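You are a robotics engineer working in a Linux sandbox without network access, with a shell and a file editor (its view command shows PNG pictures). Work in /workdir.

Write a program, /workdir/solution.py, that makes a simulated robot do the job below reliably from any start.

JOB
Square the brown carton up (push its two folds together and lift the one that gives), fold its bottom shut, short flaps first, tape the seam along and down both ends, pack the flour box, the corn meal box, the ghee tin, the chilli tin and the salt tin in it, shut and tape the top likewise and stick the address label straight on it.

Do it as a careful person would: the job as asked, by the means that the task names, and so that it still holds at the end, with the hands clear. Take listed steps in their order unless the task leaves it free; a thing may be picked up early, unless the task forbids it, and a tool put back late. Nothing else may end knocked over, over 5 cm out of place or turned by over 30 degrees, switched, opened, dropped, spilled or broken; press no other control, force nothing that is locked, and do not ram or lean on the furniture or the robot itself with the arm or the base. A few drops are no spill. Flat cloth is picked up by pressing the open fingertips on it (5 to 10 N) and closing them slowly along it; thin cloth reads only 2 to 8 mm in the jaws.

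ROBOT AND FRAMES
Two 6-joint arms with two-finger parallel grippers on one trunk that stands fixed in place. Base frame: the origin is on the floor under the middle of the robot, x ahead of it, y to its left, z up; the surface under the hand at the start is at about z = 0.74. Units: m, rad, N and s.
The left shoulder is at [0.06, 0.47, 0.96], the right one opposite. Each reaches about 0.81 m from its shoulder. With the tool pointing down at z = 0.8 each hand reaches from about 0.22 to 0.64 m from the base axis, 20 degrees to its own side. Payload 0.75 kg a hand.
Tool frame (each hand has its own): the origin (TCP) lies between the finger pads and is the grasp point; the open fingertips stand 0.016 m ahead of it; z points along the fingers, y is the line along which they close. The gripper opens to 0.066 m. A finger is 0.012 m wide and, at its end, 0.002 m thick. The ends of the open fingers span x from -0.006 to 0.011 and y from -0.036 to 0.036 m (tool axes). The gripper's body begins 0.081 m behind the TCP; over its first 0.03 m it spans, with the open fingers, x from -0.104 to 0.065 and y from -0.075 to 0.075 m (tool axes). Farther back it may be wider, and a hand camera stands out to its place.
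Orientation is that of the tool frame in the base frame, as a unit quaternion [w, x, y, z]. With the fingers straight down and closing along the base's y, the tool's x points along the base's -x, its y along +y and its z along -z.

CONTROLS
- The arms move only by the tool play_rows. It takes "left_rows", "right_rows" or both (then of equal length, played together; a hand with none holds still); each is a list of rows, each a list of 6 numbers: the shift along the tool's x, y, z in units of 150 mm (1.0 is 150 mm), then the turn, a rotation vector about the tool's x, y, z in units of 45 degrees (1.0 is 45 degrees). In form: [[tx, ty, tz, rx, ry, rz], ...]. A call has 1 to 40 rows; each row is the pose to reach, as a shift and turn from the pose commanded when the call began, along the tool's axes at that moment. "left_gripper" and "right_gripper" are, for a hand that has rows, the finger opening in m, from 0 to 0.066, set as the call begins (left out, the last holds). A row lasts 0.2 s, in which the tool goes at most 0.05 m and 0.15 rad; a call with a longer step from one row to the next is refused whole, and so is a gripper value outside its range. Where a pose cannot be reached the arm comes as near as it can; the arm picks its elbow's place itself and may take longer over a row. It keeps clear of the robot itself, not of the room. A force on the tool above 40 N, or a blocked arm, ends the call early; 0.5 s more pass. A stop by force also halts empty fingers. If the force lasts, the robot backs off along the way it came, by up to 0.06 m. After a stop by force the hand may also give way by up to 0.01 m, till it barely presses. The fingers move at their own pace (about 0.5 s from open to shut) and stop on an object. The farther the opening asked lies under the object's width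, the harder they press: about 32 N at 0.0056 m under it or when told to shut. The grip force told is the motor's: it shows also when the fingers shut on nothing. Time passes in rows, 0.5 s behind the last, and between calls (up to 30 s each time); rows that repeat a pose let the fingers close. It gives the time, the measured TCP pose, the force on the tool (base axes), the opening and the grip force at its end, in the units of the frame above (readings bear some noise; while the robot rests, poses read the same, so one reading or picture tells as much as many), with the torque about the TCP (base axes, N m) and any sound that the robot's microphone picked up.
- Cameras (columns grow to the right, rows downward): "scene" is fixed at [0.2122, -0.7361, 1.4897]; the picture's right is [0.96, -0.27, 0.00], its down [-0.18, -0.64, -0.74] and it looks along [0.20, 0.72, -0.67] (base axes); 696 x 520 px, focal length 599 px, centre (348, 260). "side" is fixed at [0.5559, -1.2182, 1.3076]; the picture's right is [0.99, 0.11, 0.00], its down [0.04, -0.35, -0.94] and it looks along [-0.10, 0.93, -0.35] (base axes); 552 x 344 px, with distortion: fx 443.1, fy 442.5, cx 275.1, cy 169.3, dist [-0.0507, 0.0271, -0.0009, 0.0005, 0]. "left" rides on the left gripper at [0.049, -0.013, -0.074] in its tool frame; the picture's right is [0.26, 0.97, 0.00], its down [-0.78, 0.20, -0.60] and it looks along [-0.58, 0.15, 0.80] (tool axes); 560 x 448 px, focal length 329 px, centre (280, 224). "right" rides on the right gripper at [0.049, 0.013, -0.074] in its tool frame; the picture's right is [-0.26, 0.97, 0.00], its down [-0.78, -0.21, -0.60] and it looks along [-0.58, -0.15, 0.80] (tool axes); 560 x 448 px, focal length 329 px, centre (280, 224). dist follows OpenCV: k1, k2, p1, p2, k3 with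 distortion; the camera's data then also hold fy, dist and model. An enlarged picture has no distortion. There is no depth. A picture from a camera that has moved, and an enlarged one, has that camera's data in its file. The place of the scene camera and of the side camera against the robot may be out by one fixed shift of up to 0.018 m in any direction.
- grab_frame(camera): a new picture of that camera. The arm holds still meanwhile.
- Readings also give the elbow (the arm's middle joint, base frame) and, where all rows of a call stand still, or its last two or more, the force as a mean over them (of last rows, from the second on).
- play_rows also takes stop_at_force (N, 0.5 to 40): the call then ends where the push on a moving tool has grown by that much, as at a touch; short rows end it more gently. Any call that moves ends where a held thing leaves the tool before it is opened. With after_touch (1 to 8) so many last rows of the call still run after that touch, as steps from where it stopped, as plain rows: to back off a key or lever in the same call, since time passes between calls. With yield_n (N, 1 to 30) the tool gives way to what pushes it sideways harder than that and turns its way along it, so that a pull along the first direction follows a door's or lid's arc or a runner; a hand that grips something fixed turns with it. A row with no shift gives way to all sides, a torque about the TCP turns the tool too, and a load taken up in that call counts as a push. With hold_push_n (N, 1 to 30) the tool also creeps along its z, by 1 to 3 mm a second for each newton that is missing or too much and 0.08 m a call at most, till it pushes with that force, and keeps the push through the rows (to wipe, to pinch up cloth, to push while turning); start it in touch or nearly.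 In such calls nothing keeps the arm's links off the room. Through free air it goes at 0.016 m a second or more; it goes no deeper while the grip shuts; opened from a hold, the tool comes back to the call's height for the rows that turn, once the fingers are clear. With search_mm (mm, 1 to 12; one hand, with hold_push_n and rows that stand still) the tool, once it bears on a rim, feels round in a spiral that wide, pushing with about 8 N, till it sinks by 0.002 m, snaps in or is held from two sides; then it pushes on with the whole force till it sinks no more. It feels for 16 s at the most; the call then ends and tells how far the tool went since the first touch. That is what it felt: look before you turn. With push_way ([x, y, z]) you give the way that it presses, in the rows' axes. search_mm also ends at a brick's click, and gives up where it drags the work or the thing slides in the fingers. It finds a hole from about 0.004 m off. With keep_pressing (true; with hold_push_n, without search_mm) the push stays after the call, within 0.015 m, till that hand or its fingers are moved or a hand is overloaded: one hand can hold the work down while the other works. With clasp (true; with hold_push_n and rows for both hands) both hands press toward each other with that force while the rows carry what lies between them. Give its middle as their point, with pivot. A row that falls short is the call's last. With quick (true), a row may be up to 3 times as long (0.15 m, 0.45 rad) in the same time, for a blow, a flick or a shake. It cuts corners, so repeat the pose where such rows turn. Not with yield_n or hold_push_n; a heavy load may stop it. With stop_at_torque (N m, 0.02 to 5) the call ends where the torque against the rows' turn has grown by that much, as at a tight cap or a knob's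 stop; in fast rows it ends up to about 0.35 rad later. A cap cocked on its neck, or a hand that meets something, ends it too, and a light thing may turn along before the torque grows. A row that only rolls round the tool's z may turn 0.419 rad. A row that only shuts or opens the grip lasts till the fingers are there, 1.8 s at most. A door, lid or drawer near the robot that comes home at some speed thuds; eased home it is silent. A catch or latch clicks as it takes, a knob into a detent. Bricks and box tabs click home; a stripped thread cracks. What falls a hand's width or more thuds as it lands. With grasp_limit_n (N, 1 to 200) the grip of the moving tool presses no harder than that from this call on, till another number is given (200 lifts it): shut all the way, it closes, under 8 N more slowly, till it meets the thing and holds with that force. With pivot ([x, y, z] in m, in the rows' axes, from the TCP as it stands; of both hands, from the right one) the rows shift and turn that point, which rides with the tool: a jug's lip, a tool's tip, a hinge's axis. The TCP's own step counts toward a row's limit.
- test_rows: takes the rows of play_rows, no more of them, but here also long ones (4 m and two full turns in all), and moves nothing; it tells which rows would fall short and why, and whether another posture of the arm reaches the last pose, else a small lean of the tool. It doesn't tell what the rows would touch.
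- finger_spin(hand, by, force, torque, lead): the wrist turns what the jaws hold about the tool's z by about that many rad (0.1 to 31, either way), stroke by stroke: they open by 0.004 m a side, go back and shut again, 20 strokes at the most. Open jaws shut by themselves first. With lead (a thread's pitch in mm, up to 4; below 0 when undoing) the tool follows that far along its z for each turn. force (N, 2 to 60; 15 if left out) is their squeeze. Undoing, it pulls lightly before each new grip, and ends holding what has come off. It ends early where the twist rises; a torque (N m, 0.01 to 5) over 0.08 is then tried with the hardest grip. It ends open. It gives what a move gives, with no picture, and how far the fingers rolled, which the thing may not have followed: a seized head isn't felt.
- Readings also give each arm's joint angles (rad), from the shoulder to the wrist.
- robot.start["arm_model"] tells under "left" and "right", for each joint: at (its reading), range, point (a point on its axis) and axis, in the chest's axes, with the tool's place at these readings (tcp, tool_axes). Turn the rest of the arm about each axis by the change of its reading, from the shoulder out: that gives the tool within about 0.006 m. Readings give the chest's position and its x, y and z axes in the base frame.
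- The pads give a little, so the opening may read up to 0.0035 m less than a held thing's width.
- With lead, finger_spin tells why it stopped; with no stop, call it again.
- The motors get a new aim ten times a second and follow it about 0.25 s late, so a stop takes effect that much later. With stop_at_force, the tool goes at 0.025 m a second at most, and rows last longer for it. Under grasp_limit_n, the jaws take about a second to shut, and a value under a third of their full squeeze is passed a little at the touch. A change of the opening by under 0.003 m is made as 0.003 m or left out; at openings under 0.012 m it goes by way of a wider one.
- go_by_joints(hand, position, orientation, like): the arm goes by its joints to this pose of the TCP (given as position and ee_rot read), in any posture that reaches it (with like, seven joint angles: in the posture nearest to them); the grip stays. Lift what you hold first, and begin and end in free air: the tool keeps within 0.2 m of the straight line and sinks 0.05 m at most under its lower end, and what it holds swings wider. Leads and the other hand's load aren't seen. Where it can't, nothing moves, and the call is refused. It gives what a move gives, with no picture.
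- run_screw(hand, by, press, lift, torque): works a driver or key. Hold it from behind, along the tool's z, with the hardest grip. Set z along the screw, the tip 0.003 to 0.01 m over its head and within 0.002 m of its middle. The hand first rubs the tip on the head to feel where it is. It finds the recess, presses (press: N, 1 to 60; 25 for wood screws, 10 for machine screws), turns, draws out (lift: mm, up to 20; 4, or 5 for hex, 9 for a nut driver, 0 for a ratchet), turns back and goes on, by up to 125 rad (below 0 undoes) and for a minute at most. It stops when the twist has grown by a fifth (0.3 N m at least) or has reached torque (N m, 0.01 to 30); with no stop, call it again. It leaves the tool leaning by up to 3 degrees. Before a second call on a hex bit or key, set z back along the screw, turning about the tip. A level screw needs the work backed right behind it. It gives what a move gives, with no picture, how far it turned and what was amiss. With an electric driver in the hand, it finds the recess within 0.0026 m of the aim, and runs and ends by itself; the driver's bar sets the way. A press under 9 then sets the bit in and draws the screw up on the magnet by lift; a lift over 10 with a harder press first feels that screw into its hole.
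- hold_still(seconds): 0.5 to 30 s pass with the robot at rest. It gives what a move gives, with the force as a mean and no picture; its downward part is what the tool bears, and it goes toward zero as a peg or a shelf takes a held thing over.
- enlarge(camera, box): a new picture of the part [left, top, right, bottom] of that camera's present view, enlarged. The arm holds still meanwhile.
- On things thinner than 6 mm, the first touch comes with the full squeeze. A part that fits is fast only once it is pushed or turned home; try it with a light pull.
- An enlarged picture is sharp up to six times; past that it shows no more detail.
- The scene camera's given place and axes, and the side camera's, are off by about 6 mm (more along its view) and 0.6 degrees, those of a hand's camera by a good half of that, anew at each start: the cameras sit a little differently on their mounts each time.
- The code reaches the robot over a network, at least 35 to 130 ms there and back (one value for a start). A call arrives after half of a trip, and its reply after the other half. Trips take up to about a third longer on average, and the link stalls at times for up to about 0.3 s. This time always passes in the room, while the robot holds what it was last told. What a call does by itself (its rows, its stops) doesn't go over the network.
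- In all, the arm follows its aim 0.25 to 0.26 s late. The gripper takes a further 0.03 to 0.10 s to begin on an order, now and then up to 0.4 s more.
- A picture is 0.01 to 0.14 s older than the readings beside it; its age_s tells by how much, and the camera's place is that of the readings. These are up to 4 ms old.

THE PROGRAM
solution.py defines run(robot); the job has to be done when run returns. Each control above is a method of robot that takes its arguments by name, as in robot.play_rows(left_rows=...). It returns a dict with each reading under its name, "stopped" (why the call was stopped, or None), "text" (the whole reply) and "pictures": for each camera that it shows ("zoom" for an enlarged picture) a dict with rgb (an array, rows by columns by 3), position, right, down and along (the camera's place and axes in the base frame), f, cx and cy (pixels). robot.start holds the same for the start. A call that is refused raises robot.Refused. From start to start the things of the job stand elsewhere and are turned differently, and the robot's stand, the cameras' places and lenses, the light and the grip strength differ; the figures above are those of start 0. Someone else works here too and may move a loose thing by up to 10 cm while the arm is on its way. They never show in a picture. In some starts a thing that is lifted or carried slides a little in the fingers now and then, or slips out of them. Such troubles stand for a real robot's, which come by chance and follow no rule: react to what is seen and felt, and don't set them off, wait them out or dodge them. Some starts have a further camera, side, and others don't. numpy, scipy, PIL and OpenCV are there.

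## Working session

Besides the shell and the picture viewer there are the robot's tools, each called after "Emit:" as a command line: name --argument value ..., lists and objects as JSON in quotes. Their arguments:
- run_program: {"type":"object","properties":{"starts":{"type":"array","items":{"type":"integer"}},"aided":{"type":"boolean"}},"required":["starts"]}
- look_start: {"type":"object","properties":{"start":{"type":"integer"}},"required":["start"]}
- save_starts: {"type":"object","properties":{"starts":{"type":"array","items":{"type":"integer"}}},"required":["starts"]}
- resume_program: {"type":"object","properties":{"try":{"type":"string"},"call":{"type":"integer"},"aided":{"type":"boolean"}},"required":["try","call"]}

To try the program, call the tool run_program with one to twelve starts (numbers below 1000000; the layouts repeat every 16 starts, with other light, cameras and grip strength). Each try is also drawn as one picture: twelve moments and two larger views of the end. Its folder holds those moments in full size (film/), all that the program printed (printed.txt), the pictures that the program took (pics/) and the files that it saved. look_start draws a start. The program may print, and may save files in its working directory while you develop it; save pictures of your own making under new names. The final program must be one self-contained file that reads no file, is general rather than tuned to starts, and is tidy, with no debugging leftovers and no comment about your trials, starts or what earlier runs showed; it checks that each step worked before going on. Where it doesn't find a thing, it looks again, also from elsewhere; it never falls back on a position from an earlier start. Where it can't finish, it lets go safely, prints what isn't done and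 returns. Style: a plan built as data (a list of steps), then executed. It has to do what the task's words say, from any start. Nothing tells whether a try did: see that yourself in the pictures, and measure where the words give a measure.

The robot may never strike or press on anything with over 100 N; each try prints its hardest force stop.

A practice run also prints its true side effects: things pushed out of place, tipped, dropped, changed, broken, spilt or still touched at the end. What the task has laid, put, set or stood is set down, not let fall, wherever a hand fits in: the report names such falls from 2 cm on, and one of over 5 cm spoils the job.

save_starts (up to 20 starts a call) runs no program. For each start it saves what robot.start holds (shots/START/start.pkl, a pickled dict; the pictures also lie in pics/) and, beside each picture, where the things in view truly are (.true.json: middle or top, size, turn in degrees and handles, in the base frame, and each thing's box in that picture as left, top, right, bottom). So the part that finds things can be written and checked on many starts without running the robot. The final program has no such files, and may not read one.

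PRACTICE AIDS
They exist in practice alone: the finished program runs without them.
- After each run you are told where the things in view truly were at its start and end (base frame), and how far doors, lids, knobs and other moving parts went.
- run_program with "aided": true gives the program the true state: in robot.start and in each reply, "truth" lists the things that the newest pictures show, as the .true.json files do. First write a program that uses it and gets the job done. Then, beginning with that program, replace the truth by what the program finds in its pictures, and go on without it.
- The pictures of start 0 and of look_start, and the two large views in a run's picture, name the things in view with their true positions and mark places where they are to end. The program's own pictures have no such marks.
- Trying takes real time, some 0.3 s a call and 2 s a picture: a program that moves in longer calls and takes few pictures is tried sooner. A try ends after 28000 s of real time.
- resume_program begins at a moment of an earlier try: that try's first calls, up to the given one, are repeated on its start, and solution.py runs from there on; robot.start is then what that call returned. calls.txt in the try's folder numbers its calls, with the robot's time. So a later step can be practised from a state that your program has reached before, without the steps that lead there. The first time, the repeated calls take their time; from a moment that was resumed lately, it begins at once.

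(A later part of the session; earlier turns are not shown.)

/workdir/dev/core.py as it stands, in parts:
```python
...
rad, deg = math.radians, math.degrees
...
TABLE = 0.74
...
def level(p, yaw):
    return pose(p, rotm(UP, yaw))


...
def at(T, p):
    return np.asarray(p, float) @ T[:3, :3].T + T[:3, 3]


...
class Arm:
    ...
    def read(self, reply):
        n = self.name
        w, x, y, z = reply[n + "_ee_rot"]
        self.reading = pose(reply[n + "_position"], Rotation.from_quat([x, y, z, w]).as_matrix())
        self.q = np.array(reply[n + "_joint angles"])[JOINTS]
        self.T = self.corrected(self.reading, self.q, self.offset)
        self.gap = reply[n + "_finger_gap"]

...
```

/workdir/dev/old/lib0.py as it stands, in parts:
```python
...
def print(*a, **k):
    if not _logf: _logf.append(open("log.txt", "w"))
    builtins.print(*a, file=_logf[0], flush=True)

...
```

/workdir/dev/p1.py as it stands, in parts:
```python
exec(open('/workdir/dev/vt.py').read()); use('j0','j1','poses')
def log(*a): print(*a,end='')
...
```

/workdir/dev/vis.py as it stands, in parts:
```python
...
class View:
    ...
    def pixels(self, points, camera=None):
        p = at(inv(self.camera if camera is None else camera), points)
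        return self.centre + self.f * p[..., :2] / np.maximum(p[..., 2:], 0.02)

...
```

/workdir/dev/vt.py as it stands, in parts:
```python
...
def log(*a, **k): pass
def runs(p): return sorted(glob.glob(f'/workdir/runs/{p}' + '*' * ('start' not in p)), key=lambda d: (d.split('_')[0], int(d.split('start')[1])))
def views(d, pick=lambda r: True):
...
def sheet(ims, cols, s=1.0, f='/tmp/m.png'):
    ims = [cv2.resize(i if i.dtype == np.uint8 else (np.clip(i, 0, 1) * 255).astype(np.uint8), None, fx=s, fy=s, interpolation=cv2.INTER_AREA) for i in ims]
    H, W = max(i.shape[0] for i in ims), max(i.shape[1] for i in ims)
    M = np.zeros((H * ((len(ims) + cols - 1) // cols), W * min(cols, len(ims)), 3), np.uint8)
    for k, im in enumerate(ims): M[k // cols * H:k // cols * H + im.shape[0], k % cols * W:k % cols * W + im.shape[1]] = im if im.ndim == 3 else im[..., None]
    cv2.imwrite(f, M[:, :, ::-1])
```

```bash
cd /workdir/dev && ls /workdir/runs | tail -14; ./sec 109_start17 7 150
```

```text
107_start10
108_start0
109_start17
109_start18
109_start19
109_start21
109_start22
109_start23
109_start24
109_start25
109_start26
109_start27
109_start28
109_start30
== 7 tape the bottom (call 158, 332 s, view 35)
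 watch [398,25] 154.2 0.84 147
 spot tape gun [481,-255] off [3,3] 1.5
 track tape gun [-3,2] -0.1 -3 0.94 154 view 36
 shut R lag=[-6,-2,-3] g=21.9
 gun in hand: handle off [-1,-5,-3] roller off [-1,-5,-6] turn [-0.4 0.9 -0.2] gap 22
 grip force 24.5
 gun in hand: handle off [6,-3,-3] roller off [6,-3,-8] turn [0.2 1.5 0.1] gap 22
 watch [397,26] 154.1 0.91 153
 pressed L lag=[0,-2,2] g=35.4 Bb=90 C[366,-53,866] y-25 t90 Fb=90 L=88 Lb=90 Rb=90
 box off by [-3,10] -0.8
 Bb=90 C[366,-53,866] y-25 t90 Fb=90 L=88 Lb=90 Rb=90
 [-150,50] [-150,33,50] 22 true [-150,24,47] axis [ 0.02 0.98 -0.21] phi 8 box [-7,8] 0.8 F 9
 [-137,22] [-135,3,20] 22 true [-138,-7,17] axis [ 0.02 0.98 -0.21] phi 4 box [-7,8] 0.8 F 19
 line up: seam 3 roller -7 miss -10 0.59 view 38
 [-137,22] [-136,3,20] 22 true [-138,1,16] axis [ 0.01 0.99 -0.16] phi 4 box [-7,8] 0.3 F 21
 line up: seam 3 roller 2 miss -1 0.58 view 39
 [-137,-66] [-136,4,-68] 22 true [-138,5,-73] axis [ 0.02 0.99 -0.14] phi -4 box [-7,8] 0.3 F 1
 [-122,-66] [-101,-2,-66] 23 true [-121,1,-76] axis [-0.03 0.99 -0.14] phi -1 box [-7,8] 0.3 F 25
 [-122,-61] [-100,-2,-62] 23 true [-123,1,-73] axis [-0.02 0.99 -0.13] phi 0 box [-7,8] 0.3 F 15
 [-122,-56] [-99,-1,-58] 23 true [-123,1,-69] axis [-0.03 0.99 -0.13] phi 1 box [-7,8] 0.3 F 15
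 [-122,-51] [-99,-5,-47] 23 true [-122,-3,-58] axis [-0.01 0.99 -0.14] phi 1 box [-7,8] 0.3 F 24
 [-122,-46] [-99,-4,-43] 23 true [-122,-2,-53] axis [ 0.01 0.99 -0.14] phi 2 box [-7,8] 0.3 F 22
 [-122,-41] [-99,-4,-39] 23 true [-123,-3,-49] axis [-0.01 0.99 -0.15] phi 3 box [-7,8] 0.3 F 21
 [-122,-36] [-99,-3,-34] 23 true [-124,-2,-44] axis [-0. 0.99 -0.15] phi 4 box [-7,8] 0.3 F 20
 [-122,-31] [-98,-3,-30] 23 true [-123,-1,-39] axis [ 0.01 0.99 -0.14] phi 5 box [-7,8] 0.3 F 18
 heard rip 386.7
 [-122,-26] [-99,-1,-26] 23 true [-124,1,-36] axis [-0.01 0.99 -0.13] phi 6 box [-7,8] 0.3 F 14
 [-122,-21] [-99,-3,-21] 23 true [-121,-1,-30] axis [-0.02 0.99 -0.14] phi 6 box [-7,8] 0.3 F 16
 [-122,-16] [-98,-2,-17] 23 true [-122,1,-26] axis [-0.01 0.99 -0.13] phi 7 box [-7,8] 0.3 F 14
 [-122,-11] [-98,-2,-13] 23 true [-122,1,-21] axis [ 0. 0.99 -0.13] phi 8 box [-7,8] 0.3 F 15
 heard rip 389.8
 [-122,-6] [-98,-1,-9] 23 true [-122,2,-17] axis [-0.01 0.99 -0.13] phi 8 box [-7,8] 0.3 F 15
 [-122,-1] [-98,-1,0] 23 true [-124,2,-8] axis [-0.02 0.99 -0.13] phi 9 box [-7,8] 0.3 F 12
 [-122,4] [-97,-3,7] 23 true [-122,-1,-1] axis [ 0.02 0.99 -0.14] phi 8 box [-7,8] 0.3 F 11
 [-124,4] [-126,3,11] 22 true [-131,5,3] axis [ 0.01 0.99 -0.14] phi 5 box [-7,8] 0.3 F 18
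 heard snap 397.2
 away R lag=[-2,-1,3] g=21.9 Bb=90 Fb=90 L=88 Lb=90 Lt=-0 Rb=90
 gun in hand: handle off [6,7,-1] roller off [7,10,-3] turn [0.2 0.5 0.9] gap 22
 gun down R lag=[2,-3,-5] g=21.9
 gun in hand: handle off [3,-4,-5] roller off [3,-5,-6] turn [-0.3 0.4 -0. ] gap 22
 spot tape gun [481,-255] off [-2,1] 0.5
 measure [397,25] [153.9 78.1 88.9 90. 90. 1.3] 0.61 211 views 40
 box off by [-5,8] -0.1
 Bb=53 C[367,-51,866] y-26 t90 Fb=53 Ft=1 L=88 Lb=89 Rb=89
 taped? False [0. 0.] 0.0 [78. 89. 90. 90.]
 CHECK FAILED tape the bottom
 watch [398,22] 153.7 0.79 124
 spot tape gun [484,-250] off [1,6] 0.8
 track tape gun [-1,-1] 0.4 -3 0.96 155 view 43
 shut R lag=[-4,-2,-2] g=21.9
 gun in hand: handle off [2,-5,-2] roller off [2,-6,-5] turn [-0.4 1. -0.4] gap 22
 grip force 24.9
 gun in hand: handle off [7,-4,-1] roller off [8,0,-5] turn [-1. 1.2 1.1] gap 22
 watch [398,25] 153.4 0.81 131
 pressed L lag=[2,-1,2] g=35.2 Bb=90 C[367,-51,866] y-26 t90 Fb=90 L=88 Lb=90 Lt=-0 Rb=90
 box off by [-4,12] -0.3
 Bb=90 C[367,-51,866] y-26 t90 Fb=90 L=88 Lb=90 Lt=-0 Rb=90
 [-150,50] [-147,35,48] 22 true [-150,25,42] axis [ 0.01 0.98 -0.19] phi 9 box [-9,10] 0.3 F 18
 [-137,22] [-137,1,20] 22 true [-140,-8,14] axis [ 0.01 0.98 -0.19] phi 5 box [-9,10] 0.3 F 19
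 line up: seam 4 roller -5 miss -6 0.58 view 45
 [-137,22] [-136,3,21] 22 true [-137,1,15] axis [ 0.03 0.99 -0.16] phi 4 box [-9,10] 0.3 F 21
 line up: seam 4 roller 2 miss -1 0.56 view 46
 [-137,-66] [-138,4,-68] 22 true [-138,2,-74] axis [ 0.01 0.99 -0.15] phi -4 box [-9,10] 0.3 F 1
 [-122,-66] [-101,0,-66] 23 true [-124,0,-79] axis [ 0. 0.99 -0.14] phi 1 box [-9,10] 0.3 F 23
 [-122,-61] [-101,-1,-60] 23 true [-123,-1,-73] axis [-0. 0.99 -0.14] phi 1 box [-9,10] 0.3 F 13
 [-122,-56] [-100,-1,-55] 23 true [-124,1,-68] axis [-0.04 0.99 -0.14] phi 1 box [-9,10] 0.3 F 15
 [-122,-51] [-99,-2,-51] 23 true [-124,1,-64] axis [-0.01 0.99 -0.13] phi 2 box [-9,10] 0.3 F 17
 [-122,-46] [-99,-2,-47] 23 true [-123,4,-59] axis [-0.03 0.99 -0.12] phi 3 box [-9,10] 0.3 F 14
 [-122,-41] [-99,-4,-41] 23 true [-123,5,-52] axis [-0.03 0.99 -0.1 ] phi 4 box [-9,10] 0.3 F 17
 heard rip 488.0
 [-122,-36] [-98,-2,-35] 23 true [-122,7,-47] axis [-0.05 0.99 -0.1 ] phi 4 box [-9,10] 0.3 F 17
 [-122,-31] [-99,-4,-30] 23 true [-125,6,-42] axis [-0.04 0.99 -0.1 ] phi 6 box [-9,10] 0.3 F 17
 heard rip 489.7
 [-122,-26] [-98,-3,-26] 23 true [-124,8,-37] axis [-0.06 0.99 -0.09] phi 6 box [-9,10] 0.3 F 16
 [-122,-21] [-98,-3,-23] 23 true [-125,8,-33] axis [-0.04 1. -0.09] phi 7 box [-9,10] 0.3 F 13
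 [-122,-16] [-98,-5,-14] 23 true [-124,8,-25] axis [-0.07 0.99 -0.09] phi 8 box [-9,10] 0.3 F 19
 [-122,-11] [-98,-2,-12] 23 true [-123,9,-22] axis [-0.05 1. -0.08] phi 9 box [-9,10] 0.3 F 15
 [-122,-6] [-98,-1,-8] 23 true [-122,11,-18] axis [-0.06 1. -0.08] phi 8 box [-9,10] 0.3 F 15
 [-122,-1] [-98,-1,-4] 23 true [-124,10,-14] axis [-0.06 0.99 -0.09] phi 9 box [-9,10] 0.3 F 14
 [-122,4] [-98,0,5] 23 true [-124,11,-5] axis [-0.06 0.99 -0.08] phi 9 box [-9,10] 0.3 F 12
 [-124,4] [-126,5,7] 22 true [-134,18,-3] axis [-0.01 1. -0.08] phi 7 box [-9,10] 0.3 F 12
 [-86,32] [-83,-2,28] 22 true [-89,10,19] axis [ 0.01 1. -0.07] phi 12 box [-9,10] 0.3 F 22
 line up: seam 5 roller 14 miss 16 0.48 view 47
 [-86,26] [-86,0,23] 22 true [-93,-5,15] axis [ 0.01 0.99 -0.16] phi 13 box [-9,10] 0.3 F 20
 heard rip 501.1
 [-86,16] [-89,-5,23] 22 true [-92,-6,15] axis [-0.01 0.99 -0.16] phi 12 box [-9,10] 0.3 F 17
 heard rip 502.9
 [-60,16] [-72,2,23] 22 true [-76,-6,15] axis [-0.01 0.98 -0.17] phi 14 box [-9,10] 0.3 F 14
 beside L lag=[-2,-2,-1] g=50.3 Bb=90 Bt=0 Fb=90 L=88 Lb=90 Rb=90
 box off by [-5,12] -0.3
 Bb=90 Bt=0 Fb=90 L=88 Lb=90 Rb=90
 heard rip, rip 516.3
 [-4,16] [-10,-1,23] 22 true [-14,-6,15] axis [-0.02 0.98 -0.18] phi 13 box [-10,8] 0.3 F 9
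 heard rip, rip 519.2
 [52,16] [43,0,22] 22 true [38,-9,15] axis [ 0. 0.98 -0.19] phi 14 box [-10,8] 0.3 F 13
 heard rip, rip 522.2
 [108,16] [100,-2,22] 22 true [95,-13,15] axis [-0.02 0.98 -0.19] phi 14 box [-10,8] 0.3 F 9
 [116,24] [116,-1,28] 22 true [110,-12,21] axis [ 0. 0.98 -0.19] phi 13 box [-10,8] 0.3 F 10
 [136,-16] [136,-6,-11] 22 true [132,-18,-17] axis [-0.2 0.97 -0.1 ] phi 56 box [-10,8] 0.3 F 1
 heard rip 529.1
 [124,-16] [109,-8,-16] 23 true [120,1,-39] axis [ 0.03 0.99 -0.16] phi 51 box [-10,9] 0.3 F 22
 [124,-46] [108,-9,-44] 23 true [120,-2,-67] axis [ 0.02 0.99 -0.16] phi 50 box [-10,9] 0.3 F 6
 heard snap 536.6
 away R lag=[-1,-3,1] g=21.5 Bb=90 Bt=1 Fb=90 L=88 Lb=90 Rb=90
 gun in hand: handle off [11,1,1] roller off [6,-12,27] turn [ 9.2 -10.4 -3.5] gap 22
 gun down R lag=[-1,3,0] g=20.9
 gun in hand: handle off [10,-5,1] roller off [9,-10,4] turn [-1.4 -0.6 -1.6] gap 21
 spot tape gun [481,-255] off [-11,8] 2.5
 measure [396,24] [154.5 82.8 85. 90. 89.9 1.1] 0.8 291 views 48
 box off by [-6,9] 0.5
 Bb=90 C[366,-52,866] y-26 t90 Fb=90 Ft=2 L=88 Lb=90 Rb=90
 taped? True [1. 1.] 1.0 [83. 85. 90. 90.]
```

```bash
cd /workdir/runs; for d in 109_start*; do echo "--- $d"; grep -A5 -E "^ +\[116,24\]" $d/log.txt | sed 's/  */ /g; s/axis \[[^]]*\]//; s/box \[/b[/' | grep -vE "away|gun in|^--|116,24" | cut -c1-90 | awk '{printf "%s |", $0} /124,-46/{print ""}'; grep "taped?" $d/log.txt; done 2>&1 | cut -c1-330
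```

```text
--- 109_start17
 [136,-16] [136,-6,-11] 22 true [132,-18,-17]  phi 56 b[-10,8] 0.3 F 1 | heard rip 529.1 | [124,-16] [109,-8,-16] 23 true [120,1,-39]  phi 51 b[-10,9] 0.3 F 22 | [124,-46] [108,-9,-44] 23 true [120,-2,-67]  phi 50 b[-10,9] 0.3 F 6 |
 heard snap 536.6 | [136,-16] [135,-9,-14] 22 true [132,-6,-16]  phi 56 b[-8,5] -1.4 F 1 | heard rip 1314.2 | [124,-16] [104,-7,-13] 24 true [119,4,-36]  phi 49 b[-8,5] -1.4 F 27 | heard rip, snap, rip 1316.8 | [124,-46] [103,-8,-40] 24 true [118,4,-62]  phi 49 b[-8,5] -1.4 F 5 |
   taped? False [0. 0.] 0.0 [78. 89. 90. 90.]
   taped? True [1. 1.] 1.0 [83. 85. 90. 90.]
   taped? False [0. 0.] 0.08333333333333333 [78. 88. 90. 90.]
   taped? True [1. 1.] 1.0 [82. 82. 90. 90.]
--- 109_start18
 [136,-16] [137,-9,-12] 22 true [133,-9,-12]  phi 57 b[-6,3] 0.5 F 2 | heard rip 500.1 | [124,-16] [104,-6,-13] 24 true [120,-1,-34]  phi 50 b[-6,3] 0.5 F 18 | [124,-46] [104,-6,-42] 24 true [121,1,-63]  phi 50 b[-6,3] 0.5 F 5 |
 heard snap 507.7 | [136,-16] [138,-10,-16] 22 true [140,-6,-17]  phi 57 b[-8,-11] -1.8 F 1 | heard rip 675.8 | [124,-16] [105,-7,-13] 24 true [122,1,-32]  phi 51 b[-8,-11] -1.8 F 20 | [124,-46] [104,-10,-39] 23 true [123,-1,-58]  phi 50 b[-8,-11] -1.8 F 4 |
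 heard snap 683.6 |   taped? True [1. 1.] 0.0 [84. 88. 90. 90.]
   taped? True [1. 1.] 0.0 [85. 88. 90. 90.]
   taped? False [1. 1.] 0.0 [86. 83. 90. 90.]
--- 109_start19
 [136,-16] [134,-10,-16] 22 true [135,-7,-17]  phi 56 b[-3,3] 0.0 F 3 | heard rip 751.7 | [124,-16] [110,-8,-11] 23 true [122,-3,-24]  phi 53 b[-3,3] 0.0 F 25 | heard rip 753.9 | [124,-46] [105,-10,-37] 23 true [121,-2,-54]  phi 51 b[-3,3] 0.0 F 5 |
 [136,-16] [134,-11,-16] 22 true [132,-5,-18]  phi 56 b[-1,-2] -1.0 F 2 | heard rip 1620.2 | [124,-16] [104,-8,-12] 23 true [119,9,-33]  phi 50 b[-1,-2] -1.0 F 27 | heard rip 1622.8 | [124,-46] [104,-10,-38] 23 true [118,6,-59]  phi 50 b[-1,-2] -1.0 F 5 |
   taped? False [0. 0.] 0.0 [78. 91. 90. 90.]
   taped? True [1. 1.] 1.0 [87. 88. 90. 90.]
   taped? True [1. 1.] 1.0 [84. 83. 90. 90.]
--- 109_start21
 [136,-16] [137,-10,-13] 22 true [134,-13,-18]  phi 56 b[4,9] 0.4 F 2 | heard rip 538.6 | [124,-16] [107,-4,-15] 23 true [120,6,-38]  phi 51 b[4,9] 0.4 F 24 | [124,-46] [107,-6,-39] 23 true [121,6,-63]  phi 51 b[4,9] 0.4 F 6 |
 heard snap 546.3 |   taped? True [1. 1.] 0.25 [84. 87. 90. 90.]
   taped? False [1. 1.] 1.0 [85. 84. 90. 90.]
   taped? False [1. 1.] 0.9166666666666666 [85. 85. 90. 90.]
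--- 109_start22
 [136,-16] [138,-9,-16] 22 true [136,-11,-13]  phi 56 b[9,4] 1.6 F 1 | heard rip 625.3 | [124,-16] [108,-7,-12] 23 true [121,-1,-28]  phi 51 b[9,4] 1.6 F 24 | [124,-46] [105,-8,-40] 23 true [120,1,-57]  phi 50 b[9,4] 1.6 F 5 |
 heard snap 632.8 | [136,-16] [136,-8,-14] 22 true [133,-8,-11]  phi 57 b[10,3] -0.2 F 0 | heard rip 1289.3 | [124,-16] [107,-8,-15] 23 true [119,4,-31]  phi 51 b[10,3] -0.2 F 24 | heard rip, snap, rip 1291.9 | [124,-46] [106,-8,-41] 23 true [119,6,-59]  phi 50 b[10,3] -0.2 F 5 |
   taped? True [1. 1.] 1.0 [84. 85. 90. 90.]
   taped? True [1. 1.] 0.8333333333333334 [84. 81. 90. 90.]
--- 109_start23
--- 109_start24
 [136,-16] [137,-9,-14] 22 true [134,-11,-13]  phi 55 b[-1,2] -0.3 F 4 | heard rip 456.1 | [124,-16] [106,-8,-13] 24 true [120,1,-30]  phi 49 b[-1,2] -0.3 F 23 | heard rip 458.3 | [124,-46] [106,-9,-41] 24 true [121,2,-58]  phi 49 b[-1,2] -0.3 F 6 |
 [136,-16] [137,-8,-15] 22 true [136,-8,-12]  phi 55 b[-2,3] -0.5 F 4 | heard rip 1193.3 | [124,-16] [103,-9,-12] 24 true [120,-8,-28]  phi 49 b[-2,3] 0.5 F 27 | heard rip, snap, rip 1195.9 | [124,-46] [102,-9,-40] 24 true [120,-10,-57]  phi 48 b[-2,3] 0.5 F 6 |
   taped? True [1. 1.] 0.75 [85. 87. 90. 90.]
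   taped? True [1. 1.] 0.9166666666666666 [82. 81. 90. 90.]
--- 109_start25
 [136,-16] [137,-8,-15] 22 true [132,-9,-15]  phi 56 b[9,4] 1.0 F 2 | heard rip 511.4 | [124,-16] [107,-5,-14] 24 true [119,6,-33]  phi 50 b[9,4] 1.0 F 19 | heard rip 513.6 | [124,-46] [106,-8,-41] 24 true [120,6,-60]  phi 49 b[9,4] 1.0 F 6 |
 [136,-16] [137,-8,-16] 22 true [136,-9,-15]  phi 55 b[8,-2] 0.8 F 2 | heard rip 656.4 | [124,-16] [105,-7,-13] 24 true [119,-1,-30]  phi 50 b[8,-2] 0.8 F 22 | [124,-46] [104,-6,-39] 24 true [121,0,-58]  phi 49 b[8,-2] 0.8 F 7 |
 heard snap 664.0 |   taped? True [1. 1.] 0.5 [86. 78. 90. 90.]
   taped? True [1. 1.] 0.5 [85. 83. 90. 90.]
   taped? False [1. 1.] 1.0 [86. 83. 90. 90.]
--- 109_start26
 [136,-16] [136,-9,-12] 22 true [132,-10,-6]  phi 58 b[4,3] 1.1 F 0 | heard rip 560.3 | [124,-16] [114,-7,-13] 23 true [122,-5,-21]  phi 53 b[4,3] 1.1 F 24 | heard rip 562.5 | [124,-46] [110,-8,-41] 23 true [122,-2,-53]  phi 51 b[4,3] 1.1 F 6 |
 [136,-16] [133,-9,-17] 22 true [133,-9,-9]  phi 59 b[4,1] 0.4 F 1 | heard rip 1298.2 | [124,-16] [113,-9,-10] 23 true [124,-10,-14]  phi 54 b[4,1] 0.4 F 26 | heard rip, rip 1300.8 | [124,-46] [112,-11,-38] 23 true [122,-10,-43]  phi 54 b[4,1] 0.4 F 6 |
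   taped? True [1. 1.] 1.0 [88. 87. 90. 90.]
   taped? True [1. 1.] 0.9166666666666666 [83. 83. 90. 90.]
--- 109_start27
 [136,-16] [138,-6,-13] 22 true [134,-9,-20]  phi 55 b[1,4] 0.0 F 1 | heard snap, rip 465.6 | [124,-16] [112,-7,-16] 22 true [121,6,-38]  phi 51 b[1,4] 0.0 F 23 | heard rip 468.0 | [124,-46] [111,-9,-44] 22 true [120,8,-66]  phi 51 b[1,4] 0.0 F 6 |
   taped? True [1. 1.] 0.6666666666666666 [85. 91. 90. 90.]
   taped? False [1. 1.] 0.6666666666666666 [83. 90. 90. 90.]
   taped? False [1. 1.] 0.75 [82. 90. 90. 90.]
--- 109_start28
--- 109_start30
 [136,-16] [135,-8,-13] 22 true [138,-9,-11]  phi 56 b[-1,-10] 1.1 F 2 | heard rip 510.3 | [124,-16] [112,-6,-13] 22 true [122,-8,-19]  phi 54 b[-1,-10] 1.1 F 23 | heard rip 512.5 | [124,-46] [112,-8,-41] 22 true [123,-10,-48]  phi 53 b[-1,-10] 1.1 F 6 |
 [136,-16] [137,-11,-10] 22 true [136,-8,-9]  phi 56 b[1,-10] 0.1 F 2 | heard rip 1384.7 | [124,-16] [105,-7,-14] 23 true [121,7,-31]  phi 51 b[1,-10] 0.1 F 24 | [124,-46] [101,-7,-39] 23 true [119,9,-58]  phi 50 b[1,-10] 0.1 F 6 |
 heard snap, rip 1389.1 |   taped? True [1. 1.] 1.0 [81. 95. 90. 90.]
   taped? True [1. 1.] 1.0 [85. 87. 90. 90.]
```

```bash
cd /workdir/dev && cat > /tmp/ne.py <<'E'
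exec(open('/workdir/dev/vt.py').read())
import re
ims=[]
for d in runs('109'):
    L=open(d+'/log.txt').read().splitlines()
    for i,l in enumerate(L):
        if 'taped?' in l:
            m=[x for x in L[:i] if 'measure' in x][-1]
            n=int(m.split()[-1]); nums=re.findall(r'-?[\d.]+',m); x,y,yaw=[float(v) for v in nums[:3]]
            step=int([x for x in L[:i] if x.startswith('==')][-1].split()[1])
            top=0.105 if step>10 else 0.1788
            B=level([x/1000,y/1000,TABLE],rad(yaw))
            v=views(d,lambda r:r['n']==n)[0]
            # rectified near end
            ys=np.arange(0.08,-0.08,-0.001); zs=np.arange(0.0,-0.08,-0.001)
            P=np.array([[[0.1086,-yy,top+zz] for yy in ys] for zz in zs])
            ss=np.arange(0.06,0.1086,0.001)
            Q=np.array([[[s,-yy,top] for yy in ys] for s in ss])
            u=v.pixels(at(B,np.concatenate([Q,P]))).astype(np.float32)
            im=cv2.remap(v.rgb,u[...,0],u[...,1],cv2.INTER_LINEAR)
            im=cv2.convertScaleAbs(im,alpha=1.5)
            cv2.putText(im,d[-2:]+('t' if step>10 else 'b')+' '+l.split(']')[1].split()[0][:4],(2,12),0,0.4,(255,255,255),1)
            ims.append(im)
sheet(ims,7,1.3)
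E
python3 /tmp/ne.py
```

```text
(no output)
```

View /tmp/m.png

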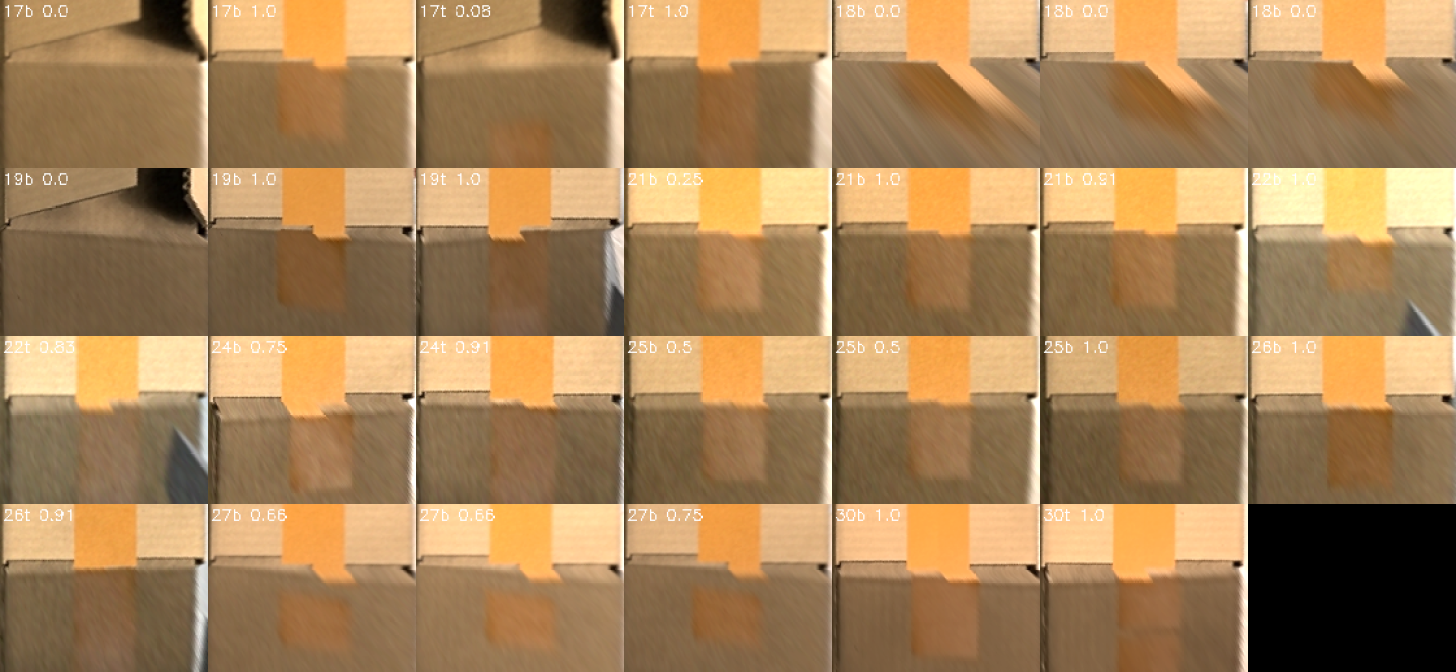

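```bash
cd /workdir/runs; cat > /tmp/fe.py <<'E'
import re,glob,sys
for d in sorted(glob.glob('/workdir/runs/%s_start*'%sys.argv[1])):
    L=open(d+'/log.txt').read().splitlines(); step=0; out=None; heard=''; prev=None
    for l in L:
        if l.startswith('=='): step=int(l.split()[1])
        if 'heard' in l: heard+=' '.join(re.findall('rip|snap',l))+' '
        m=re.match(r'\s+\[(-?\d+),(-?\d+)\] \[(-?\d+),(-?\d+),(-?\d+)\] \d+ true \[(-?\d+),(-?\d+),(-?\d+)\]',l)
        if m:
            s,z,_,_,_,ts,ty,tz=map(int,m.groups())
            if s==-150: out=[d[-2:]+('t' if step>10 else 'b')]; heard=''; ys=[]
            if s==-122:
                ys.append(ty)
                if z==-66: out.append(f'z0={tz}')
                if heard: out.append(f'{heard.strip()}@{z}({prev}>{tz})')
                prev=tz; last=(z,tz)
            elif s==-124 and prev is not None: out.append(f'end{last} y{min(ys)}..{max(ys)} {heard}'); prev=None
            elif s in(-86,-60,-4,52,108) and out: out.append(f'|{s}:{ts},{ty} '+heard.replace('rip ','r').replace('snap ','S'))
            heard=''
        if 'away R' in l and out: print(' '.join(out)); out=None
E
python3 /tmp/fe.py 109
```

```text
17b z0=-76 rip@-26(-39>-36) rip@-6(-21>-17) end(4, -1) y-3..2 
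17b z0=-79 rip@-36(-52>-47) rip@-26(-42>-37) end(4, -5) y-1..11  |-86:-89,10  |-86:-93,-5  |-86:-92,-6 r |-60:-76,-6 r |-4:-14,-6 rr |52:38,-9 rr |108:95,-13 rr
17t z0=-80 rip@-66(None>-80) snap rip@-26(-45>-42) rip@-16(-40>-33) end(4, -10) y-4..7 rip 
17t z0=-76 rip@-66(None>-76) rip@-51(-66>-60) snap rip@-41(-55>-51) rip@-26(-43>-39) rip@-6(-22>-17) end(-1, -11) y-3..3  |-86:-90,-2  |-86:-88,-2  |-86:-88,-3 r |-60:-72,1 r |-4:-15,1 rr |52:42,-1 rr |108:110,4 rr
18b z0=-74 rip@-36(-53>-45) rip@-26(-40>-36) rip@-6(-21>-15) end(4, 1) y-9..-2  |-86:-83,-4  |-86:-84,-6  |-86:-84,-3 r |-60:-66,2 r |-4:-11,-2 rr |52:48,0 rr |108:101,0 rr
18b z0=-75 rip@-36(-51>-47) rip@-26(-42>-36) rip@-6(-23>-15) end(4, -2) y-6..3 rip  |-86:-83,3  |-86:-88,-6  |-86:-89,-6  |-60:-68,-5 r |-4:-7,-1 rr |52:47,0 rr |108:103,2 rr
18b z0=-74 rip@-41(-55>-50) rip@-26(-42>-36) rip@-6(-23>-13) end(-1, -6) y-4..0  |-86:-84,-4  |-86:-86,-18  |-86:-88,-20  |-60:-67,-17 
19b
19b z0=-70 rip@-46(-54>-50) rip@-31(-40>-33) rip@-11(-21>-16) end(-6, -12) y-8..-2  |-86:-86,-5  |-86:-87,-4  |-86:-86,-1 r |-60:-67,3 r |-4:-7,5 rr |52:49,4 rr |108:101,1 rr
19t z0=-72 rip@-66(None>-72) rip@-51(-65>-57) snap rip@-41(-53>-48) rip@-31(-41>-39) rip@-11(-22>-17) end(-1, -9) y-3..0  |-86:-85,-3  |-86:-84,-4  |-86:-86,-3 r |-60:-70,-1 r |-4:-11,1 rr |52:42,-1 rr |108:112,3 rr
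21b z0=-77 rip@-41(-59>-52) rip@-21(-39>-33) rip@-6(-20>-17) end(-1, -12) y-2..1  |-86:-88,-2  |-86:-89,-5  |-86:-89,-5 r |-60:-67,-4 r |-4:-12,-5 rr |52:43,-5 rr |108:108,-7 rr
21b z0=-78 rip@-36(-55>-50) end(4, -11) y3..15  |-86:-99,15  |-86:-101,0  |-86:-118,8 Sr |-60:-119,14 r
21b z0=-78 end(-26, -39) y8..16 
22b z0=-70 rip@-41(-53>-49) rip@-31(-43>-36) rip@-11(-22>-17) end(-1, -8) y-4..1  |-86:-86,-4  |-86:-86,-3  |-86:-87,-3 r |-60:-67,0 r |-4:-10,0 rr |52:51,-2 rr |108:115,0 rr
22t z0=-74 rip@-66(None>-74) rip@-56(-70>-62) snap rip@-41(-54>-49) rip@-26(-41>-37) rip@-11(-26>-19) end(-1, -8) y-3..1  |-86:-88,-4  |-86:-89,-4  |-86:-87,-3 r |-60:-69,-3 r |-4:-15,1 rr |52:45,0 rr |108:111,3 rr
24b z0=-68 rip@-46(-57>-51) rip@-31(-41>-36) rip@-11(-20>-12) end(-6, -11) y-7..-3  |-86:-89,-5  |-86:-86,-5  |-86:-85,-5 r |-60:-68,-2 r |-4:-9,-1 rr |52:48,-1 rr |108:112,-4 rr
24t z0=-69 rip@-66(None>-69) rip@-56(-66>-60) snap rip@-46(-53>-49) rip@-31(-42>-38) rip@-11(-23>-19) end(-6, -11) y-5..2  |-86:-83,-5  |-86:-86,-5  |-86:-87,-1 r |-60:-65,-1 r |-4:-10,1 rr |52:46,0 rr |108:104,1 rr
25b z0=-74 rip@-41(-52>-48) rip@-31(-42>-38) rip@-6(-19>-15) end(-1, -10) y-5..1  |-86:-87,-2  |-86:-90,-2  |-86:-89,-3 r |-60:-69,0 r |-4:-10,-2 rr |52:42,-2 rr |108:100,-3 rr
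25b z0=-72 rip@-46(-59>-51) rip@-31(-40>-37) rip@-11(-21>-16) end(-6, -14) y-16..-11  |-86:-87,-16  |-86:-86,-5  |-86:-88,-4 r |-60:-68,-1 r |-4:-11,-2 rr |52:47,-2 rr |108:110,-5 rr
25b z0=-76 end(-26, -33) y15..18 
26b z0=-66 rip@-51(-56>-50) rip@-36(-40>-38) rip@-16(-23>-17) end(-11, -12) y-4..-2  |-86:-90,-3  |-86:-91,-2  |-86:-92,1 r |-60:-70,2 r |-4:-11,3 rr |52:48,4 r |108:100,2 rr
26t z0=-66 rip@-66(None>-66) rip@-61(-66>-61) snap rip@-51(-57>-50) rip@-36(-43>-38) rip@-16(-23>-19) end(-11, -15) y-7..-1  |-86:-92,-6  |-86:-91,-4  |-86:-91,-1 r |-60:-70,1 r |-4:-12,1 r |52:41,-1 rr |108:97,-2 rr
27b z0=-79 rip@-36(-56>-51) rip@-21(-46>-39) rip@-1(-20>-16) end(4, -11) y-6..1  |-86:-97,-1  |-86:-98,-3  |-86:-99,-5 r |-60:-84,-5 r |-4:-23,-5 rr |52:31,-3 rr |108:92,-5 rr
27b z0=-77 rip@-36(-54>-47) rip@-26(-44>-38) rip@-6(-24>-17) end(4, 0) y-20..-14  |-86:-95,-18  |-86:-84,-64  |-86:-88,-62  |-60:-66,-69 
27b z0=-77 rip@-36(-56>-49) rip@-21(-41>-37) rip@-1(-20>-15) end(4, -9) y-3..0  |-86:-90,-3  |-86:-87,-71  |-86:-87,-67  |-60:-61,-72 
30b z0=-67 rip@-51(-58>-52) rip@-36(-40>-37) rip@-16(-22>-19) end(-11, -14) y-8..-1  |-86:-84,-7  |-86:-86,-4  |-86:-85,-2 r |-60:-63,0 r |-4:-5,1 rr |52:50,1 rr |108:116,3 r
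30t z0=-68 rip@-66(None>-68) rip@-56(-66>-61) snap rip@-46(-54>-48) rip@-31(-41>-35) rip@-16(-24>-19) end(-6, -11) y-4..1  |-86:-84,-4  |-86:-85,-7  |-86:-82,-2 r |-60:-64,-2 r |-4:-5,0 rr |52:53,2 rr |108:112,5 r
```

```bash
cd /workdir/dev && ./sec 109_start17 14 120 | head -48; ./sec 109_start19 7 130 | head -60; grep -h "grip force" /workdir/runs/109_start*/log.txt | awk '{printf "%s ", $3}'
```

```text
== 14 tape the top (call 551, 1085 s, view 92)
 clasp L lag=[2,-1,-1] g=66.0 R lag=[0,2,3] g=65.6 Bb=90 Bt=47 C[339,-20,792] y137 t90 Fb=90 Ft=46 Lb=90 Lt=88 Rt=88
 over L lag=[2,-2,1] g=66.0 R lag=[-2,0,2] g=65.6 Bb=90 Bt=47 C[346,-29,792] y149 t90 Fb=90 Ft=46 Lb=90 Lt=88 Rt=88
 down L lag=[2,-2,1] g=66.0 R lag=[-2,0,2] g=65.6 Bb=90 Bt=47 C[346,-30,792] y150 t90 Fb=90 Ft=46 Lb=90 Lt=88 Rt=88
 measure [377,43] [150.4 47. 45.6 90. 89.9 -1.8] 0.94 327 views 92
 box off by [-4,6] 0.4
 Bt=47 C[345,-31,792] y150 t90 Ft=46 L=88 Lt=88 Rb=90 Rt=88
 watch [376,42] 150.8 0.83 148
 spot tape gun [495,-260] off [3,3] 1.3
 track tape gun [-3,2] 0.0 -2 0.94 158 view 95
 STOPPED stopped in row 3 (right hand): the held thing left the tool; the commanded pose is now the measured one 1140.5
 shut R lag=[0,0,0] g=22.0
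 gun in hand: handle off [0,-5,-3] roller off [-1,-8,-5] turn [-0.6 0.7 -0.9] gap 22
 grip force 24.9
 gun in hand: handle off [6,-3,-2] roller off [6,-4,-6] turn [-1.3 1.5 -0.2] gap 22
 watch [375,43] 150.3 0.86 153
 pressed L lag=[-1,-5,2] g=34.7 Bt=90 C[345,-32,792] y150 t90 Ft=90 Lt=90 Rb=90 Rt=90
 box off by [-5,7] -0.1
 Bt=90 C[345,-32,792] y150 t90 Ft=90 Lt=90 Rb=90 Rt=90
 [-150,50] [-150,33,60] 22 true [-152,28,56] axis [-0.01 0.98 -0.21] phi 10 box [-8,3] 0.1 F 1
 [-137,22] [-136,2,32] 22 true [-138,-3,27] axis [ 0.01 0.98 -0.21] phi 5 box [-8,3] 0.1 F 16
 line up: seam 1 roller -4 miss -6 0.59 view 97
 [-137,22] [-136,2,31] 22 true [-137,-1,26] axis [ 0.03 0.98 -0.19] phi 4 box [-8,3] -0.5 F 15
 line up: seam 1 roller 1 miss -1 0.6 view 98
 [-137,-66] [-140,0,-57] 22 true [-141,1,-62] axis [-0.01 0.99 -0.17] phi -3 box [-8,3] -0.5 F 1
 heard rip 1166.8
 [-122,-66] [-100,-1,-69] 23 true [-123,0,-80] axis [-0.01 0.99 -0.16] phi 1 box [-8,3] -0.5 F 21
 [-122,-61] [-99,0,-64] 23 true [-123,0,-75] axis [-0.04 0.98 -0.17] phi 1 box [-8,3] -0.5 F 16
 [-122,-56] [-100,-2,-57] 23 true [-123,-1,-68] axis [-0.04 0.99 -0.17] phi 2 box [-8,3] -0.5 F 18
 [-122,-51] [-100,-4,-52] 23 true [-123,-4,-63] axis [ 0.01 0.98 -0.17] phi 3 box [-8,3] -0.5 F 21
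 [-122,-46] [-99,-1,-50] 23 true [-123,0,-60] axis [-0.04 0.99 -0.17] phi 3 box [-8,3] -0.5 F 20
 [-122,-41] [-99,1,-46] 23 true [-124,2,-56] axis [-0.03 0.99 -0.17] phi 4 box [-8,3] -0.5 F 22
 [-122,-36] [-99,1,-41] 23 true [-123,2,-51] axis [-0.02 0.99 -0.16] phi 5 box [-8,3] -0.5 F 20
 [-122,-31] [-99,1,-36] 23 true [-123,3,-45] axis [-0.01 0.99 -0.16] phi 6 box [-8,3] -0.5 F 18
 heard snap, rip 1173.4
 [-122,-26] [-99,3,-33] 23 true [-124,4,-42] axis [-0.01 0.99 -0.16] phi 7 box [-8,3] -0.5 F 19
 [-122,-21] [-99,4,-31] 23 true [-123,7,-40] axis [-0.03 0.99 -0.15] phi 7 box [-8,3] -0.5 F 15
 heard rip 1174.9
 [-122,-16] [-99,4,-25] 23 true [-123,7,-33] axis [-0.05 0.99 -0.15] phi 8 box [-8,3] -0.5 F 14
 [-122,-11] [-99,1,-18] 23 true [-121,3,-26] axis [-0.02 0.99 -0.16] phi 8 box [-8,3] -0.5 F 13
 [-122,-6] [-98,0,-13] 23 true [-123,2,-21] axis [-0.01 0.99 -0.16] phi 9 box [-8,3] -0.5 F 15
 [-122,-1] [-99,-1,-7] 23 true [-124,1,-15] axis [-0.01 0.99 -0.16] phi 9 box [-8,3] -0.5 F 14
 [-122,4] [-99,0,-2] 23 true [-123,2,-10] axis [-0.01 0.99 -0.16] phi 9 box [-8,3] -0.5 F 14
 heard rip 1179.2
 [-124,4] [-128,1,4] 22 true [-133,2,-3] axis [ 0.01 0.99 -0.17] phi 6 box [-8,3] -0.5 F 8
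 heard snap 1183.5
 away R lag=[5,2,5] g=21.9 Bb=90 Bt=90 Ft=90 Lt=90 Rb=90 Rt=90
 gun in hand: handle off [7,6,-1] roller off [8,9,-2] turn [0.7 0.2 0.8] gap 22
== 7 tape the bottom (call 164, 366 s, view 34)
 watch [362,22] 155.1 0.94 145
 spot tape gun [424,-198] off [0,1] 1.0
 track tape gun [0,0] -0.0 2 0.92 141 view 35
 shut R lag=[-4,-1,-1] g=25.9
 gun in hand: handle off [-2,3,-1] roller off [-3,0,-1] turn [-0.5 0.1 -0.7] gap 26
 STOPPED stopped in row 3 (right hand): the held thing left the tool; the commanded pose is now the measured one 394.4
 spot tape gun [429,-206] off [-1,1] 1.2
 track tape gun [0,0] -0.0 2 0.93 156 view 37
 shut R lag=[-4,-2,-1] g=26.3
 gun in hand: handle off [-2,3,-1] roller off [-3,-2,-4] turn [-1.2 1. -1.5] gap 26
 STOPPED stopped in row 3 (right hand): the held thing left the tool; the commanded pose is now the measured one 434.2
 spot tape gun [427,-217] off [-1,1] 0.6
 track tape gun [0,0] -0.1 2 0.92 153 view 39
 shut R lag=[-5,-3,-1] g=26.3
 gun in hand: handle off [-2,3,-1] roller off [-3,0,-4] turn [-0.9 1.1 -1. ] gap 26
 grip force 32.6
 gun in hand: handle off [1,0,-13] roller off [-1,0,-40] turn [-0.2 8.4 -0.1] gap 22
 watch [363,22] 154.9 0.95 148
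 pressed L lag=[1,-2,1] g=34.6 Bb=90 C[329,-47,866] y-25 t90 Fb=90 L=87 Lb=90 Lt=-0 Rb=90
 box off by [-1,2] 0.0
 Bb=90 C[329,-47,866] y-25 t90 Fb=90 L=87 Lb=90 Lt=-0 Rb=90
 [-150,50] [-150,33,59] 22 true [-151,-8,69] axis [-0.03 0.94 -0.34] phi 9 box [-2,1] -0.0 F 8
 [-137,22] [-137,3,31] 22 true [-138,-38,42] axis [-0.04 0.94 -0.34] phi 5 box [-2,1] -0.0 F 16
 line up: seam 0 roller -38 miss -41 0.15 view 41
 away R lag=[3,2,-4] g=21.8 Bb=90 Fb=90 L=87 Lb=90 Lt=-0 Rb=90
 gun in hand: handle off [0,1,-16] roller off [-1,2,-41] turn [-0.7 8.2 0.2] gap 22
 gun down R lag=[-5,-6,-13] g=21.8
 gun in hand: handle off [-2,1,-13] roller off [-2,0,-19] turn [-1.4 2. -0.1] gap 22
 spot tape gun [424,-198] off [-3,-7] 0.0
 measure [365,24] [154.2 78.2 90.7 90. 90. 2.3] 0.73 261 views 42
 box off by [-1,2] 0.2
 Bb=53 C[330,-46,866] y-26 t90 Fb=53 Ft=1 L=87 Lb=89 Rb=89
 taped? False [0. 0.] 0.0 [78. 91. 90. 90.]
 CHECK FAILED tape the bottom
 watch [363,23] 154.3 0.79 120
 spot tape gun [426,-190] off [-1,1] 0.4
 track tape gun [1,0] -0.0 2 0.92 144 view 45
 shut R lag=[-3,-2,-1] g=25.9
 gun in hand: handle off [-1,3,-1] roller off [-2,-4,-2] turn [-0.3 0.4 -2.1] gap 26
 STOPPED stopped in row 3 (right hand): the held thing left the tool; the commanded pose is now the measured one 561.7
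 spot tape gun [426,-199] off [-1,1] 0.5
 track tape gun [0,0] -0.1 2 0.93 152 view 47
 shut R lag=[-5,-2,-1] g=26.3
 gun in hand: handle off [-4,3,-1] roller off [-4,0,-5] turn [-1. 1.4 -0.9] gap 26
 STOPPED stopped in row 3 (right hand): the held thing left the tool; the commanded pose is now the measured one 601.4
 spot tape gun [425,-208] off [-1,1] 0.8
 track tape gun [0,0] -0.1 2 0.92 155 view 49
 shut R lag=[-4,-1,-1] g=26.1
 gun in hand: handle off [-3,2,-1] roller off [-4,-3,-5] turn [-0.7 1.3 -1.5] gap 26
 STOPPED stopped in row 3 (right hand): the held thing left the tool; the commanded pose is now the measured one 642.4
 spot tape gun [420,-217] off [-1,2] 1.1
 track tape gun [0,0] 0.0 2 0.92 158 view 51
 shut R lag=[-7,-4,-2] g=22.0
 gun in hand: handle off [-3,0,-2] roller off [-4,-4,-7] turn [-0.3 1.8 -1.1] gap 22
 grip force 32.7
 gun in hand: handle off [0,0,-3] roller off [0,-1,-11] turn [ 0.6 2.4 -0.3] gap 22
 watch [363,23] 154.0 0.8 121
 pressed L lag=[1,-1,2] g=35.3 Bb=90 C[329,-48,866] y-26 t90 Fb=90 L=87 Lb=90 Lt=-0 Rb=90
 box off by [1,6] -0.1
24.5 24.9 24.9 24.7 26.2 25.9 25.6 32.6 32.7 32.4 27.2 26.4 26.8 32.3 32.4 27.4 26.5 25.9 26.1 25.6 32.7 32.6 31.7 31.9 32.0 29.6 29.5 
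```

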